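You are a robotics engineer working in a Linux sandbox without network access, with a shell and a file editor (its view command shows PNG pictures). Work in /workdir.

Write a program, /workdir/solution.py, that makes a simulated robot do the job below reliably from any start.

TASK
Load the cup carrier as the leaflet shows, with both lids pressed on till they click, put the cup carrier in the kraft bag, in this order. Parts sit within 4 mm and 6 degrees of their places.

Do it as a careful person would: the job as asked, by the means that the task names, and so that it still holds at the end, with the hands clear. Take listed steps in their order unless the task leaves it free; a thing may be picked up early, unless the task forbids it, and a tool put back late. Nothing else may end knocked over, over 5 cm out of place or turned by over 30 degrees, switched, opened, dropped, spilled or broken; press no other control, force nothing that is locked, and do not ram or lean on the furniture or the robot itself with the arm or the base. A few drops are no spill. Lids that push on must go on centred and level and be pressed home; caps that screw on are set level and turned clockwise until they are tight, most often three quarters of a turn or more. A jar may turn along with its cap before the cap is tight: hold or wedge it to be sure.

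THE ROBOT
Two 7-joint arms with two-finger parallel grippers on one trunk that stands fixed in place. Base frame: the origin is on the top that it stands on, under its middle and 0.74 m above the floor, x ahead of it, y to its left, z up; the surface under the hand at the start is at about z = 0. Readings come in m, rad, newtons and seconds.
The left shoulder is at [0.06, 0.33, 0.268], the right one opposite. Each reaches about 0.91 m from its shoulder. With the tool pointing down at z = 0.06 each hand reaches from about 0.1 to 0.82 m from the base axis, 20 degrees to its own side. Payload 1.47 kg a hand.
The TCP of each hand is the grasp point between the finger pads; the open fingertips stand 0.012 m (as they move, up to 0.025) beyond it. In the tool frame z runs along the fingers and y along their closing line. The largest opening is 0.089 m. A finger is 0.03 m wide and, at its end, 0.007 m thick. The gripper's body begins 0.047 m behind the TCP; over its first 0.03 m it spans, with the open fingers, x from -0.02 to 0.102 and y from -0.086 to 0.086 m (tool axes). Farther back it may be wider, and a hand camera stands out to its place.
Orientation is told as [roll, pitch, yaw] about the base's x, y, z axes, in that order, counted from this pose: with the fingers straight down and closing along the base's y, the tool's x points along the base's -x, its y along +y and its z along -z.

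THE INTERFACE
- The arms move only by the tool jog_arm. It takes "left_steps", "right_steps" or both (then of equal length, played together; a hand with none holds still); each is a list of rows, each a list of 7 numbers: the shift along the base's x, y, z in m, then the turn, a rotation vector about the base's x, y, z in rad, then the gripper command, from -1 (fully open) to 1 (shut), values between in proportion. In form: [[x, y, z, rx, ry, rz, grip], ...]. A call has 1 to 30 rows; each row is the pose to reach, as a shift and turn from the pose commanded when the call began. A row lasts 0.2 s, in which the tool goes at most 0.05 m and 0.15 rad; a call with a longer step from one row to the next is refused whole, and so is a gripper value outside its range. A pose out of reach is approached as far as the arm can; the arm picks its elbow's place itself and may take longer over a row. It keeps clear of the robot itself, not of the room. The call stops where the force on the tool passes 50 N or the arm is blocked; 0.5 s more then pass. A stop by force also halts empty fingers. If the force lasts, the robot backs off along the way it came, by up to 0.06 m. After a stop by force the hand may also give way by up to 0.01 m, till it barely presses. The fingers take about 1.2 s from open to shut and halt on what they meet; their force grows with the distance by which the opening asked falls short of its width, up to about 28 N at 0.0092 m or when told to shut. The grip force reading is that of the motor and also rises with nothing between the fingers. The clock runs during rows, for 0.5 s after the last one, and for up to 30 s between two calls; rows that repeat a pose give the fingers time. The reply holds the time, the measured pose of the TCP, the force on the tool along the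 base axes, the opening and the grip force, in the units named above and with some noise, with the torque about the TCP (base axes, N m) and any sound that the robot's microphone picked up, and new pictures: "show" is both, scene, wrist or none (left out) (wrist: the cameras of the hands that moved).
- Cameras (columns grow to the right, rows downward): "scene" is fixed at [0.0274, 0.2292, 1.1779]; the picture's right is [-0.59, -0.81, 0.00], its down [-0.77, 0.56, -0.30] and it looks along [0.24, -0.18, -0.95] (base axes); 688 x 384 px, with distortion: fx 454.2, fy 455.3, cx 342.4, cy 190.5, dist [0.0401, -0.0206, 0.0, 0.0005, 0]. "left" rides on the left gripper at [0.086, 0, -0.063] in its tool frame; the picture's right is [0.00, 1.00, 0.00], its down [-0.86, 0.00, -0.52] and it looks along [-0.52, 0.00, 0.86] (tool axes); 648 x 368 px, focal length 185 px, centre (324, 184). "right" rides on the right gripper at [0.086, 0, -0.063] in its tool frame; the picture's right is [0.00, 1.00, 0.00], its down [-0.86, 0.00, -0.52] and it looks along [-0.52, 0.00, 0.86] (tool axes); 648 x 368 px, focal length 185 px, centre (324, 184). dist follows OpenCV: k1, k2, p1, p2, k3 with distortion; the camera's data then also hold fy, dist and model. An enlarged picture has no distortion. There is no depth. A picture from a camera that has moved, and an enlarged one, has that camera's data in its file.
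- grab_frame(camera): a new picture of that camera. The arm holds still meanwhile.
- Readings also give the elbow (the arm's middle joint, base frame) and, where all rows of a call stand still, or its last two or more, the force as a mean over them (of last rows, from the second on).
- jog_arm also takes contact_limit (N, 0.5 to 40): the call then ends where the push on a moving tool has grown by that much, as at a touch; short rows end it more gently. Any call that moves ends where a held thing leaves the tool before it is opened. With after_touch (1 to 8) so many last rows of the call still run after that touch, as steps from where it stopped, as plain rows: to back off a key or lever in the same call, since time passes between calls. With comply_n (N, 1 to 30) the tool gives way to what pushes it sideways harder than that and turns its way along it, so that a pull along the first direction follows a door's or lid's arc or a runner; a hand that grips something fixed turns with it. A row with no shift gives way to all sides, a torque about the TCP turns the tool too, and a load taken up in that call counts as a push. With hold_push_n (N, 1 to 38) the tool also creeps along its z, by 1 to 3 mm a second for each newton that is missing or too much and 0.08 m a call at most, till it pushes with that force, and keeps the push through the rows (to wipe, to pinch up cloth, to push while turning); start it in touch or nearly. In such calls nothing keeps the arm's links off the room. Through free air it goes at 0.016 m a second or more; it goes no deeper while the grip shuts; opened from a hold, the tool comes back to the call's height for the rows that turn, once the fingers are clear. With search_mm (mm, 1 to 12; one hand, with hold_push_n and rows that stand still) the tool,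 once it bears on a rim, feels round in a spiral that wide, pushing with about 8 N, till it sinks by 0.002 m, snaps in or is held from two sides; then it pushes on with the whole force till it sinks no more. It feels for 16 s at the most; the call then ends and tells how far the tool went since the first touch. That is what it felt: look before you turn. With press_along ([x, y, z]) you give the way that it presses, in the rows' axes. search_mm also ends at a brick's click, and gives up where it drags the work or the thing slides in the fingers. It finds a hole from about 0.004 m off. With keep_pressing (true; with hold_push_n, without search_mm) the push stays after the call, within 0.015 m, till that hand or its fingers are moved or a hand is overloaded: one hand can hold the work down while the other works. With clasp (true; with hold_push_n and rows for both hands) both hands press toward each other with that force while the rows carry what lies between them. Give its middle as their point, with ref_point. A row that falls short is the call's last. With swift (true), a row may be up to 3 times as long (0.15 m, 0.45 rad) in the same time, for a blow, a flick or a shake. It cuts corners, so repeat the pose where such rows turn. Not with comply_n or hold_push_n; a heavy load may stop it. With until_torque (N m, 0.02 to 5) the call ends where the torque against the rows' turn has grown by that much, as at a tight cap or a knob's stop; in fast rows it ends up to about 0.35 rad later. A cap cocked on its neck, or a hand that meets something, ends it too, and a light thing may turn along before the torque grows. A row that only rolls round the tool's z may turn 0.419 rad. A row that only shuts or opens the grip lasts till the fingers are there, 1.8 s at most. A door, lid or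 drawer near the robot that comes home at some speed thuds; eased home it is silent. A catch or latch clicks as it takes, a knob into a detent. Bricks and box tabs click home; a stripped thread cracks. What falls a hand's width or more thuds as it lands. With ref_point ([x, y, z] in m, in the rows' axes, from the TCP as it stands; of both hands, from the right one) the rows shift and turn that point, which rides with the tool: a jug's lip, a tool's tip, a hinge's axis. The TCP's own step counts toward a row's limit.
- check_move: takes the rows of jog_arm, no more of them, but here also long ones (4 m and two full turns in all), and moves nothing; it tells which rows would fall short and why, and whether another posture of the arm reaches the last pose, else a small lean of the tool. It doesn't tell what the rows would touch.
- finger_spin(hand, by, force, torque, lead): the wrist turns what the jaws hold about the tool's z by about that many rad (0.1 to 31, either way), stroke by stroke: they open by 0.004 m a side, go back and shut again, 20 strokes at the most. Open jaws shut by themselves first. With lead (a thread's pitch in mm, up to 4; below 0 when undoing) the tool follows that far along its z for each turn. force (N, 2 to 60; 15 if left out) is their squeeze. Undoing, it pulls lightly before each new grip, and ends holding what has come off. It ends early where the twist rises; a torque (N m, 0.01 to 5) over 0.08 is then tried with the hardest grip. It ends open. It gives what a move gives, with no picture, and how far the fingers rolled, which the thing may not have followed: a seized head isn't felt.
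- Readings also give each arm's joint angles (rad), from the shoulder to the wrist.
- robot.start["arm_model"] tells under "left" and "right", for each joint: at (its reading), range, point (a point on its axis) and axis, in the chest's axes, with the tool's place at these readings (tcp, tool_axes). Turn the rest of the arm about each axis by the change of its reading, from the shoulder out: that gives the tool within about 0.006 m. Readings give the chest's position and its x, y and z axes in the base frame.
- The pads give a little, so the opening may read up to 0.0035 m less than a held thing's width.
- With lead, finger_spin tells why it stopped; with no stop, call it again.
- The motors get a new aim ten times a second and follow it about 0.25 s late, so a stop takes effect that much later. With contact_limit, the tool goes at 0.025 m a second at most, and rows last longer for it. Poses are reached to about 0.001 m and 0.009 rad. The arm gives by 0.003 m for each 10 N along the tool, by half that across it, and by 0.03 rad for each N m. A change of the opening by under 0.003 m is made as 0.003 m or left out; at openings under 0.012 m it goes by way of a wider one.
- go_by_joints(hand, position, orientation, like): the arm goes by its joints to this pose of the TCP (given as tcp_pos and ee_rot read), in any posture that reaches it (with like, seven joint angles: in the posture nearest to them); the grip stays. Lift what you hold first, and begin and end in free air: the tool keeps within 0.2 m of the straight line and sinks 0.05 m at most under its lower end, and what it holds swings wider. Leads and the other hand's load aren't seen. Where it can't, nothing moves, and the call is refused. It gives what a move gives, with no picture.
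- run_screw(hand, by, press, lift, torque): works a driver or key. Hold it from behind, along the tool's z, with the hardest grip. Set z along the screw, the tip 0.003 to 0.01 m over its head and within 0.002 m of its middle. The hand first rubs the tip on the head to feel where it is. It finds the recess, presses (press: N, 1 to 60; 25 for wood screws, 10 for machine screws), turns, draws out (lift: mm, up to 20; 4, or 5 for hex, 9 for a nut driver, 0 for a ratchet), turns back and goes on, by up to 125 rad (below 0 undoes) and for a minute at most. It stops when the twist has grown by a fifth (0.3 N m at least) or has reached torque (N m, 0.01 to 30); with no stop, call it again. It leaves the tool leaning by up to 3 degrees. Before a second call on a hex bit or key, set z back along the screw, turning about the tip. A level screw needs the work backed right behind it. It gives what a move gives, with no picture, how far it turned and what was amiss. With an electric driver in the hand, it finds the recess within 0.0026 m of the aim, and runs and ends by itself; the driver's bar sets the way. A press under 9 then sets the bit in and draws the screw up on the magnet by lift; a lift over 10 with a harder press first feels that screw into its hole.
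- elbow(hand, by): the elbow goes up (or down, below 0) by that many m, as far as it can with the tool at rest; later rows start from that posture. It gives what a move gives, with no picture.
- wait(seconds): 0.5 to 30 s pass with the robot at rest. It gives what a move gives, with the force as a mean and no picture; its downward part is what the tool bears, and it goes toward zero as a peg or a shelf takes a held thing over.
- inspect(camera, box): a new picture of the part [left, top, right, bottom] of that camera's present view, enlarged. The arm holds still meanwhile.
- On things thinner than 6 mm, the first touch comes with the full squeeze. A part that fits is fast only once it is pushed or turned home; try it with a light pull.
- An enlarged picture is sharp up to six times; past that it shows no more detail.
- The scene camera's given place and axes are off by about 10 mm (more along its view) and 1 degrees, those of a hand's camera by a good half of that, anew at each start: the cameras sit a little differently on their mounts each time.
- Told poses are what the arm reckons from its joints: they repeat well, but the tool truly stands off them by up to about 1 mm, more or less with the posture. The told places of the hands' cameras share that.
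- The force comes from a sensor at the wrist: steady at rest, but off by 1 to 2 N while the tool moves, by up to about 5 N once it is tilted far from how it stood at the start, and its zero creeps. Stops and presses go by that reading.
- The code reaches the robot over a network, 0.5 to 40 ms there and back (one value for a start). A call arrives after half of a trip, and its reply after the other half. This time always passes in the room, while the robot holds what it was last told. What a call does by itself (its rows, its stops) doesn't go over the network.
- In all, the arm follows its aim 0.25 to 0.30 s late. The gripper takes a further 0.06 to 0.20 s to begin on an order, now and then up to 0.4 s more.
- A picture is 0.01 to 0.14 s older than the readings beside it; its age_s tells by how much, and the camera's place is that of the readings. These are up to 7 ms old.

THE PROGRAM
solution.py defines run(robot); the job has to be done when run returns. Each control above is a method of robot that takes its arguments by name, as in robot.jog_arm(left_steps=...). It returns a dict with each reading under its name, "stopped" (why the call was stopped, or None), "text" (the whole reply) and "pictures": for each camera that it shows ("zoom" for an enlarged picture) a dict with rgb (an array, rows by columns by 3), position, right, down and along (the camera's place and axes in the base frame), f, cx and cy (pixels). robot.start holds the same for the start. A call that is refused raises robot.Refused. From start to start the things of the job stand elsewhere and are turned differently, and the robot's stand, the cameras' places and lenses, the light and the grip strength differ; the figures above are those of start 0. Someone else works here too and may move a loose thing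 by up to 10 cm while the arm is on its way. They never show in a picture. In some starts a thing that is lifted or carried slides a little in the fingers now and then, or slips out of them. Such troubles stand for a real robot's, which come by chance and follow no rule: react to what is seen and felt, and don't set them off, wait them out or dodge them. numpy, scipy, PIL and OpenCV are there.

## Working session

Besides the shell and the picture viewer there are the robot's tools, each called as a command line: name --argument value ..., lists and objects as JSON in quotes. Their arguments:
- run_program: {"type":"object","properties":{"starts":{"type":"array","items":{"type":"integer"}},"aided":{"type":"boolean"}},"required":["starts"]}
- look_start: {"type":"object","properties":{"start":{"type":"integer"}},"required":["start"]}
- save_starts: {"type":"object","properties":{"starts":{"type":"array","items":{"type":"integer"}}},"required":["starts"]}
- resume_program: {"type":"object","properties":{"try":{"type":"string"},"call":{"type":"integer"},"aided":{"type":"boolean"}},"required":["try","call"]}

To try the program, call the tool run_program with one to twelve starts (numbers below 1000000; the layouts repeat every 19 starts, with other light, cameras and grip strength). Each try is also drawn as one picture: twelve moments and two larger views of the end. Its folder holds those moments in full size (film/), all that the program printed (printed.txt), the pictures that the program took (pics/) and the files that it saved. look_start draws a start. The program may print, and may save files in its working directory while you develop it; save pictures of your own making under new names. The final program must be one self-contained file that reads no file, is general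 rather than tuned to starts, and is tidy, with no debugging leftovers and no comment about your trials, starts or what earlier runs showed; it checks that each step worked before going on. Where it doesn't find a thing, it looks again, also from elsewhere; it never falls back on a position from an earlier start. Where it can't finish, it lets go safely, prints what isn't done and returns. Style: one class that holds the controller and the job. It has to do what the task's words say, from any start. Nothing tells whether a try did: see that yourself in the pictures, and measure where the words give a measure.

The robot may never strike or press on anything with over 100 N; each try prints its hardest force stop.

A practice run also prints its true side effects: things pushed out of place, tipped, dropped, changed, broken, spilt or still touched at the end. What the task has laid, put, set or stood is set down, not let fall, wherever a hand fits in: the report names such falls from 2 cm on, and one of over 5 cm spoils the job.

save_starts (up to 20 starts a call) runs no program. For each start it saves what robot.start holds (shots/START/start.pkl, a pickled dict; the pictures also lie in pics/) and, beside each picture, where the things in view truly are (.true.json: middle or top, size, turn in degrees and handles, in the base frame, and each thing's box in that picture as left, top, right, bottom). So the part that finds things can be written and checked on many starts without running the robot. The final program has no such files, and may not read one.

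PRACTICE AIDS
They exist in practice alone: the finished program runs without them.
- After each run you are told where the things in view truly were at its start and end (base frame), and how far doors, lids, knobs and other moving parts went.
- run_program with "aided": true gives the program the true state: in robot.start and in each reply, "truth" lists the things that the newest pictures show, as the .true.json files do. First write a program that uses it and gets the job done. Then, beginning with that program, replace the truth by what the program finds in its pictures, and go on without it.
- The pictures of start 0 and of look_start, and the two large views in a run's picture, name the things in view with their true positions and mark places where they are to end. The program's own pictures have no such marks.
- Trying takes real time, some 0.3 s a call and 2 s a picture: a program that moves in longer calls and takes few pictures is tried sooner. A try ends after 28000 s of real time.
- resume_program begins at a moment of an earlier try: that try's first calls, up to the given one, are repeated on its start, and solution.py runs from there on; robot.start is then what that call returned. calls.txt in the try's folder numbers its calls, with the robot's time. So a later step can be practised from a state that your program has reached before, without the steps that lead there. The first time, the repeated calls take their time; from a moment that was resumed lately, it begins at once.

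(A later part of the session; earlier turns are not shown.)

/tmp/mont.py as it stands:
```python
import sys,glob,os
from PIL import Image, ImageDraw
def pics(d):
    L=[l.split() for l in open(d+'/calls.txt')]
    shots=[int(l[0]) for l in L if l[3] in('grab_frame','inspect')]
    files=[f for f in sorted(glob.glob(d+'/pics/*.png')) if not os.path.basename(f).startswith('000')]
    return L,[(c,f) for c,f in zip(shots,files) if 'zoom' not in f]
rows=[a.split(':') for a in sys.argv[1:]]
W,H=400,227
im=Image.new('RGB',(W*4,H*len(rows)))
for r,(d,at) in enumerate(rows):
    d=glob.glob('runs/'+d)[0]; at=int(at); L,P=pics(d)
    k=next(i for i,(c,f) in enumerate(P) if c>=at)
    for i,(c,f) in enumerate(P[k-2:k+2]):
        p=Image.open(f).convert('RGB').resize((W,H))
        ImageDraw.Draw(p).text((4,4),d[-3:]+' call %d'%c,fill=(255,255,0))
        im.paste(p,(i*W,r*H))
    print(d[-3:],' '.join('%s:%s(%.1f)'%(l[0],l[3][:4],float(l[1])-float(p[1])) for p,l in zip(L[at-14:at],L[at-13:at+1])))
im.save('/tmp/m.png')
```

```bash
cd /workdir && python /tmp/mont.py 100_start211:155 100_start211:471 100_start212:418 100_start214:209 100_start214:299 100_start215:257 100_start217:186 100_start217:265 100_start209:232; sed -n 443,475p runs/100_start211/calls.txt | tr '\n' ';'; echo; sed -n 393,465p runs/100_start212/calls.txt | tr '\n' ';'
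```

```text
211 143:wait(1.0) 144:grab(0.0) 145:insp(0.1) 146:jog_(3.1) 147:go_b(3.5) 148:wait(1.0) 149:grab(0.0) 150:insp(0.0) 151:jog_(2.2) 152:wait(1.0) 153:grab(0.0) 154:jog_(1.6) 155:go_b(3.8) 156:wait(1.0)
211 459:jog_(6.6) 460:jog_(6.6) 461:wait(1.0) 462:grab(0.0) 463:insp(0.1) 464:jog_(6.2) 465:jog_(4.5) 466:jog_(1.4) 467:jog_(2.0) 468:wait(1.0) 469:grab(0.0) 470:insp(0.1) 471:go_b(2.0) 472:wait(1.0)
212 406:jog_(6.5) 407:jog_(6.6) 408:wait(1.1) 409:grab(0.0) 410:insp(0.0) 411:jog_(6.3) 412:jog_(4.6) 413:jog_(1.4) 414:jog_(1.9) 415:wait(1.1) 416:grab(0.0) 417:insp(0.0) 418:go_b(2.6) 419:wait(1.0)
214 197:wait(1.1) 198:grab(0.0) 199:insp(0.1) 200:jog_(3.6) 201:go_b(3.7) 202:wait(1.1) 203:grab(0.0) 204:insp(0.1) 205:jog_(2.2) 206:wait(1.0) 207:grab(0.0) 208:jog_(2.0) 209:go_b(3.7) 210:wait(1.0)
214 287:jog_(2.6) 288:go_b(2.9) 289:wait(1.0) 290:grab(0.1) 291:insp(0.0) 292:jog_(2.7) 293:wait(1.0) 294:grab(0.0) 295:insp(0.1) 296:jog_(2.2) 297:jog_(1.6) 298:jog_(3.0) 299:go_b(1.9) 300:go_b(2.3)
215 245:wait(1.0) 246:grab(0.1) 247:insp(0.1) 248:jog_(2.1) 249:go_b(2.1) 250:wait(1.1) 251:grab(0.0) 252:insp(0.1) 253:jog_(3.1) 254:wait(1.0) 255:grab(0.1) 256:jog_(1.7) 257:go_b(2.5) 258:wait(1.0)
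217 174:go_b(2.9) 175:wait(1.0) 176:grab(0.1) 177:insp(0.0) 178:jog_(2.2) 179:wait(1.0) 180:grab(0.0) 181:insp(0.1) 182:jog_(2.3) 183:jog_(1.6) 184:jog_(1.6) 185:jog_(1.1) 186:go_b(4.0) 187:wait(1.0)
217 253:wait(1.0) 254:grab(0.0) 255:insp(0.1) 256:jog_(2.2) 257:go_b(2.7) 258:wait(1.0) 259:grab(0.0) 260:insp(0.1) 261:jog_(2.3) 262:wait(1.0) 263:grab(0.0) 264:jog_(1.8) 265:go_b(2.2) 266:go_b(2.4)
209 220:wait(1.1) 221:grab(0.0) 222:insp(0.1) 223:jog_(2.2) 224:go_b(1.6) 225:wait(1.0) 226:grab(0.0) 227:insp(0.1) 228:jog_(2.6) 229:wait(1.0) 230:grab(0.0) 231:jog_(1.9) 232:go_b(3.0) 233:wait(1.1)
443 594.5 s jog_arm;444 600.7 s jog_arm;445 607.6 s go_by_joints;446 608.6 s wait;447 608.7 s grab_frame;448 608.7 s inspect;449 610.8 s jog_arm;450 611.8 s wait;451 611.9 s grab_frame;452 611.9 s inspect;453 614.0 s jog_arm;454 615.6 s jog_arm;455 620.3 s jog_arm;456 626.9 s jog_arm;457 633.4 s jog_arm;458 640.0 s jog_arm;459 646.6 s jog_arm;460 653.2 s jog_arm;461 654.2 s wait;462 654.2 s grab_frame;463 654.3 s inspect;464 660.5 s jog_arm;465 665.0 s jog_arm;466 666.4 s jog_arm;467 668.4 s jog_arm;468 669.4 s wait;469 669.4 s grab_frame;470 669.5 s inspect;471 671.5 s go_by_joints;472 672.5 s wait;473 672.5 s grab_frame;474 672.5 s inspect;475 674.5 s go_by_joints;
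393 528.4 s jog_arm;394 535.3 s jog_arm;395 539.5 s go_by_joints;396 540.5 s wait;397 540.5 s grab_frame;398 540.6 s inspect;399 542.7 s jog_arm;400 543.8 s wait;401 543.8 s grab_frame;402 543.8 s inspect;403 546.0 s jog_arm;404 547.6 s jog_arm;405 552.3 s jog_arm;406 558.8 s jog_arm;407 565.4 s jog_arm;408 566.5 s wait;409 566.5 s grab_frame;410 566.5 s inspect;411 572.8 s jog_arm;412 577.4 s jog_arm;413 578.8 s jog_arm;414 580.7 s jog_arm;415 581.8 s wait;416 581.8 s grab_frame;417 581.8 s inspect;418 584.4 s go_by_joints;419 585.4 s wait;420 585.4 s grab_frame;421 585.5 s inspect;422 587.5 s go_by_joints;423 588.5 s wait;424 588.6 s grab_frame;425 588.6 s inspect;426 590.7 s go_by_joints;427 591.7 s wait;428 591.8 s grab_frame;429 591.8 s inspect;430 594.2 s go_by_joints;431 595.3 s wait;432 595.3 s grab_frame;433 595.3 s inspect;434 597.3 s go_by_joints;435 598.3 s wait;436 598.4 s grab_frame;437 598.4 s inspect;438 599.6 s jog_arm;439 601.9 s jog_arm;440 606.4 s go_by_joints;441 607.4 s wait;442 607.5 s grab_frame;443 607.5 s inspect;444 609.7 s jog_arm;445 610.7 s wait;446 610.7 s grab_frame;447 610.8 s inspect;448 613.1 s jog_arm;449 614.7 s jog_arm;450 619.4 s jog_arm;451 626.0 s jog_arm;452 632.7 s jog_arm;453 639.3 s jog_arm;454 643.5 s jog_arm;455 649.4 s jog_arm;456 650.4 s wait;457 650.4 s grab_frame;458 650.5 s inspect;459 654.4 s jog_arm;460 662.9 s jog_arm;461 664.2 s jog_arm;462 666.8 s jog_arm;463 667.8 s wait;464 667.9 s grab_frame;465 667.9 s inspect;
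```

View /tmp/m.png

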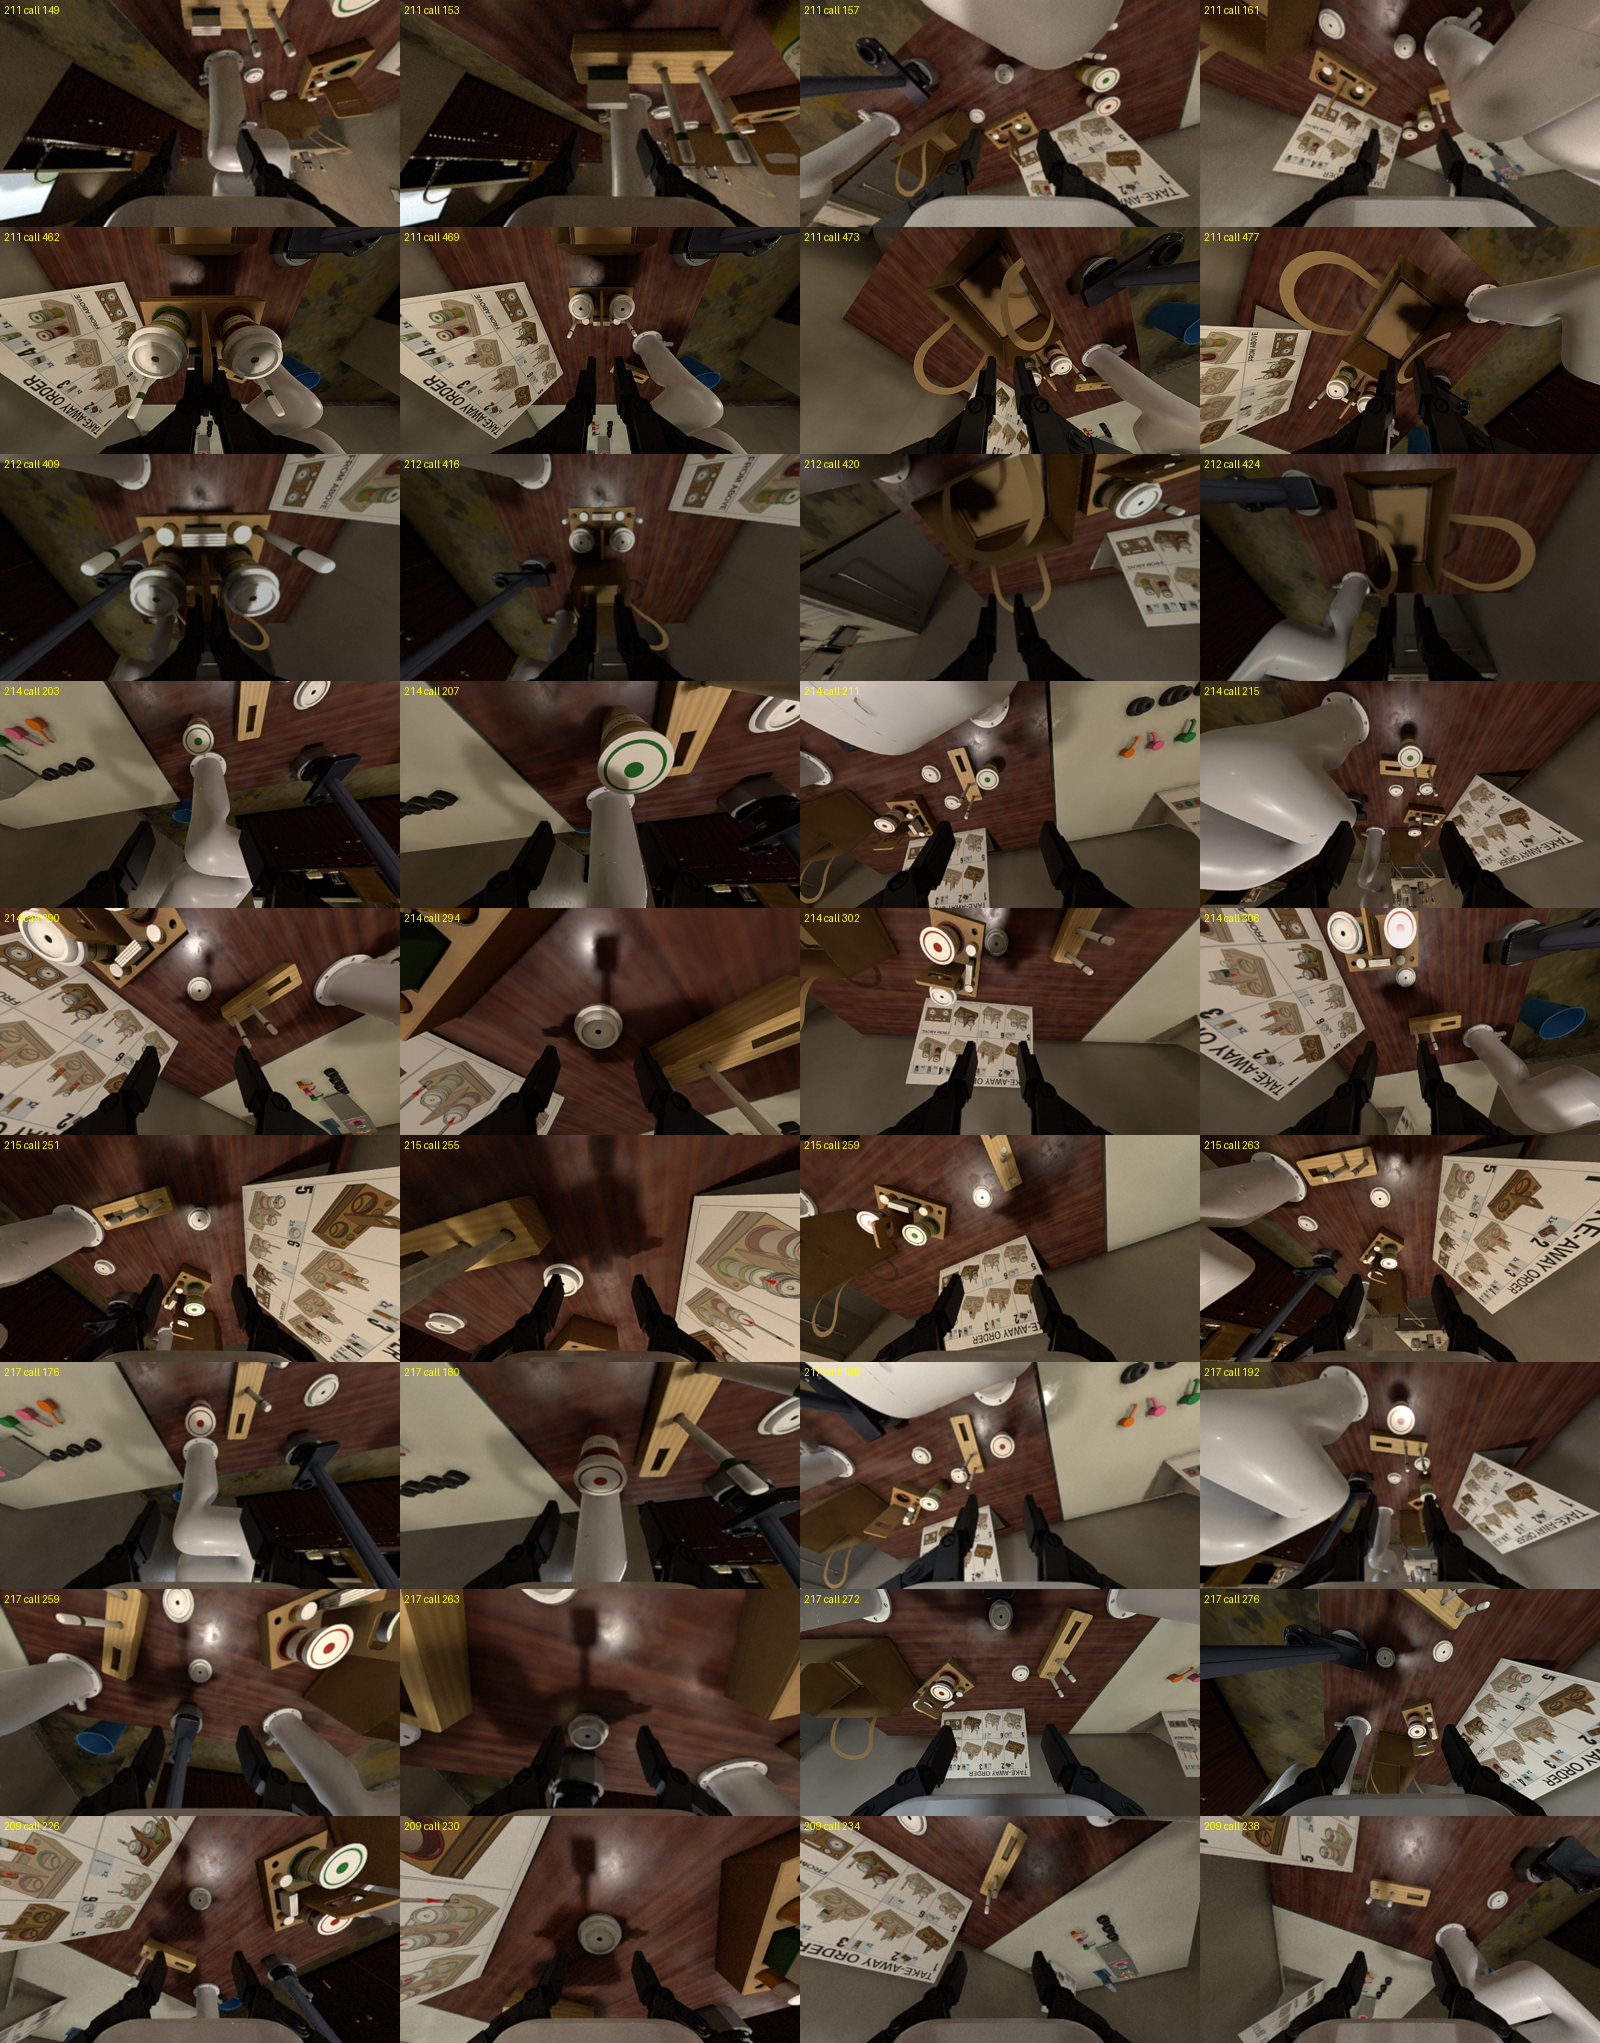

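View /workdir/runs/100_start217/film.png

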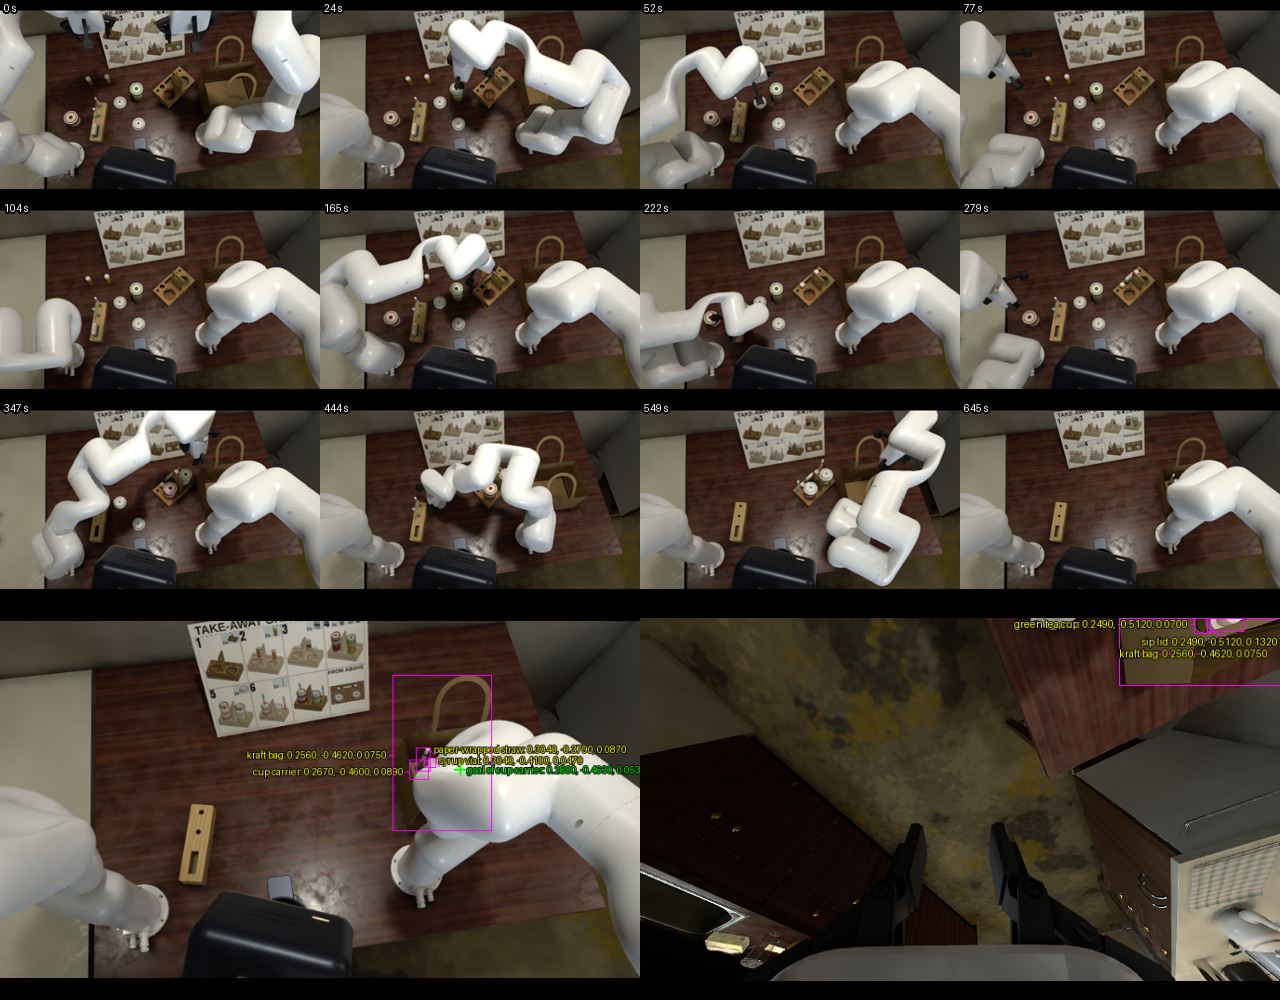

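```bash
cd /workdir && cmp solution.py runs/100_start217/solution.py && cmp solution.py runs/099_start199/solution.py && echo same && python - <<'E'
import re,glob
m={'go_by_joints':'G','wait':'w','grab_frame':'f','inspect':'i','jog_arm':'j'}
for d in sorted(glob.glob('runs/099_*')+glob.glob('runs/100_*')):
    s=''.join(m.get(l.split()[3],'?') for l in open(d+'/calls.txt') if l.strip())
    tail=s[s.rfind('jjjjjjwfijjjjwfij')+17:]
    print(d[-3:],'straw nudges in the bag:',len(re.findall('wfij{7}G',tail)),' lid re-centrings:',len(re.findall('jwwfijjj',s)))
E
```

```text
same
199 straw nudges in the bag: 1  lid re-centrings: 0
200 straw nudges in the bag: 0  lid re-centrings: 0
201 straw nudges in the bag: 0  lid re-centrings: 0
202 straw nudges in the bag: 0  lid re-centrings: 0
203 straw nudges in the bag: 0  lid re-centrings: 0
204 straw nudges in the bag: 0  lid re-centrings: 0
205 straw nudges in the bag: 4  lid re-centrings: 0
206 straw nudges in the bag: 0  lid re-centrings: 0
207 straw nudges in the bag: 0  lid re-centrings: 0
208 straw nudges in the bag: 0  lid re-centrings: 0
209 straw nudges in the bag: 0  lid re-centrings: 0
210 straw nudges in the bag: 0  lid re-centrings: 0
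211 straw nudges in the bag: 2  lid re-centrings: 2
212 straw nudges in the bag: 1  lid re-centrings: 0
213 straw nudges in the bag: 1  lid re-centrings: 3
214 straw nudges in the bag: 0  lid re-centrings: 0
215 straw nudges in the bag: 1  lid re-centrings: 0
216 straw nudges in the bag: 1  lid re-centrings: 0
217 straw nudges in the bag: 0  lid re-centrings: 0
```

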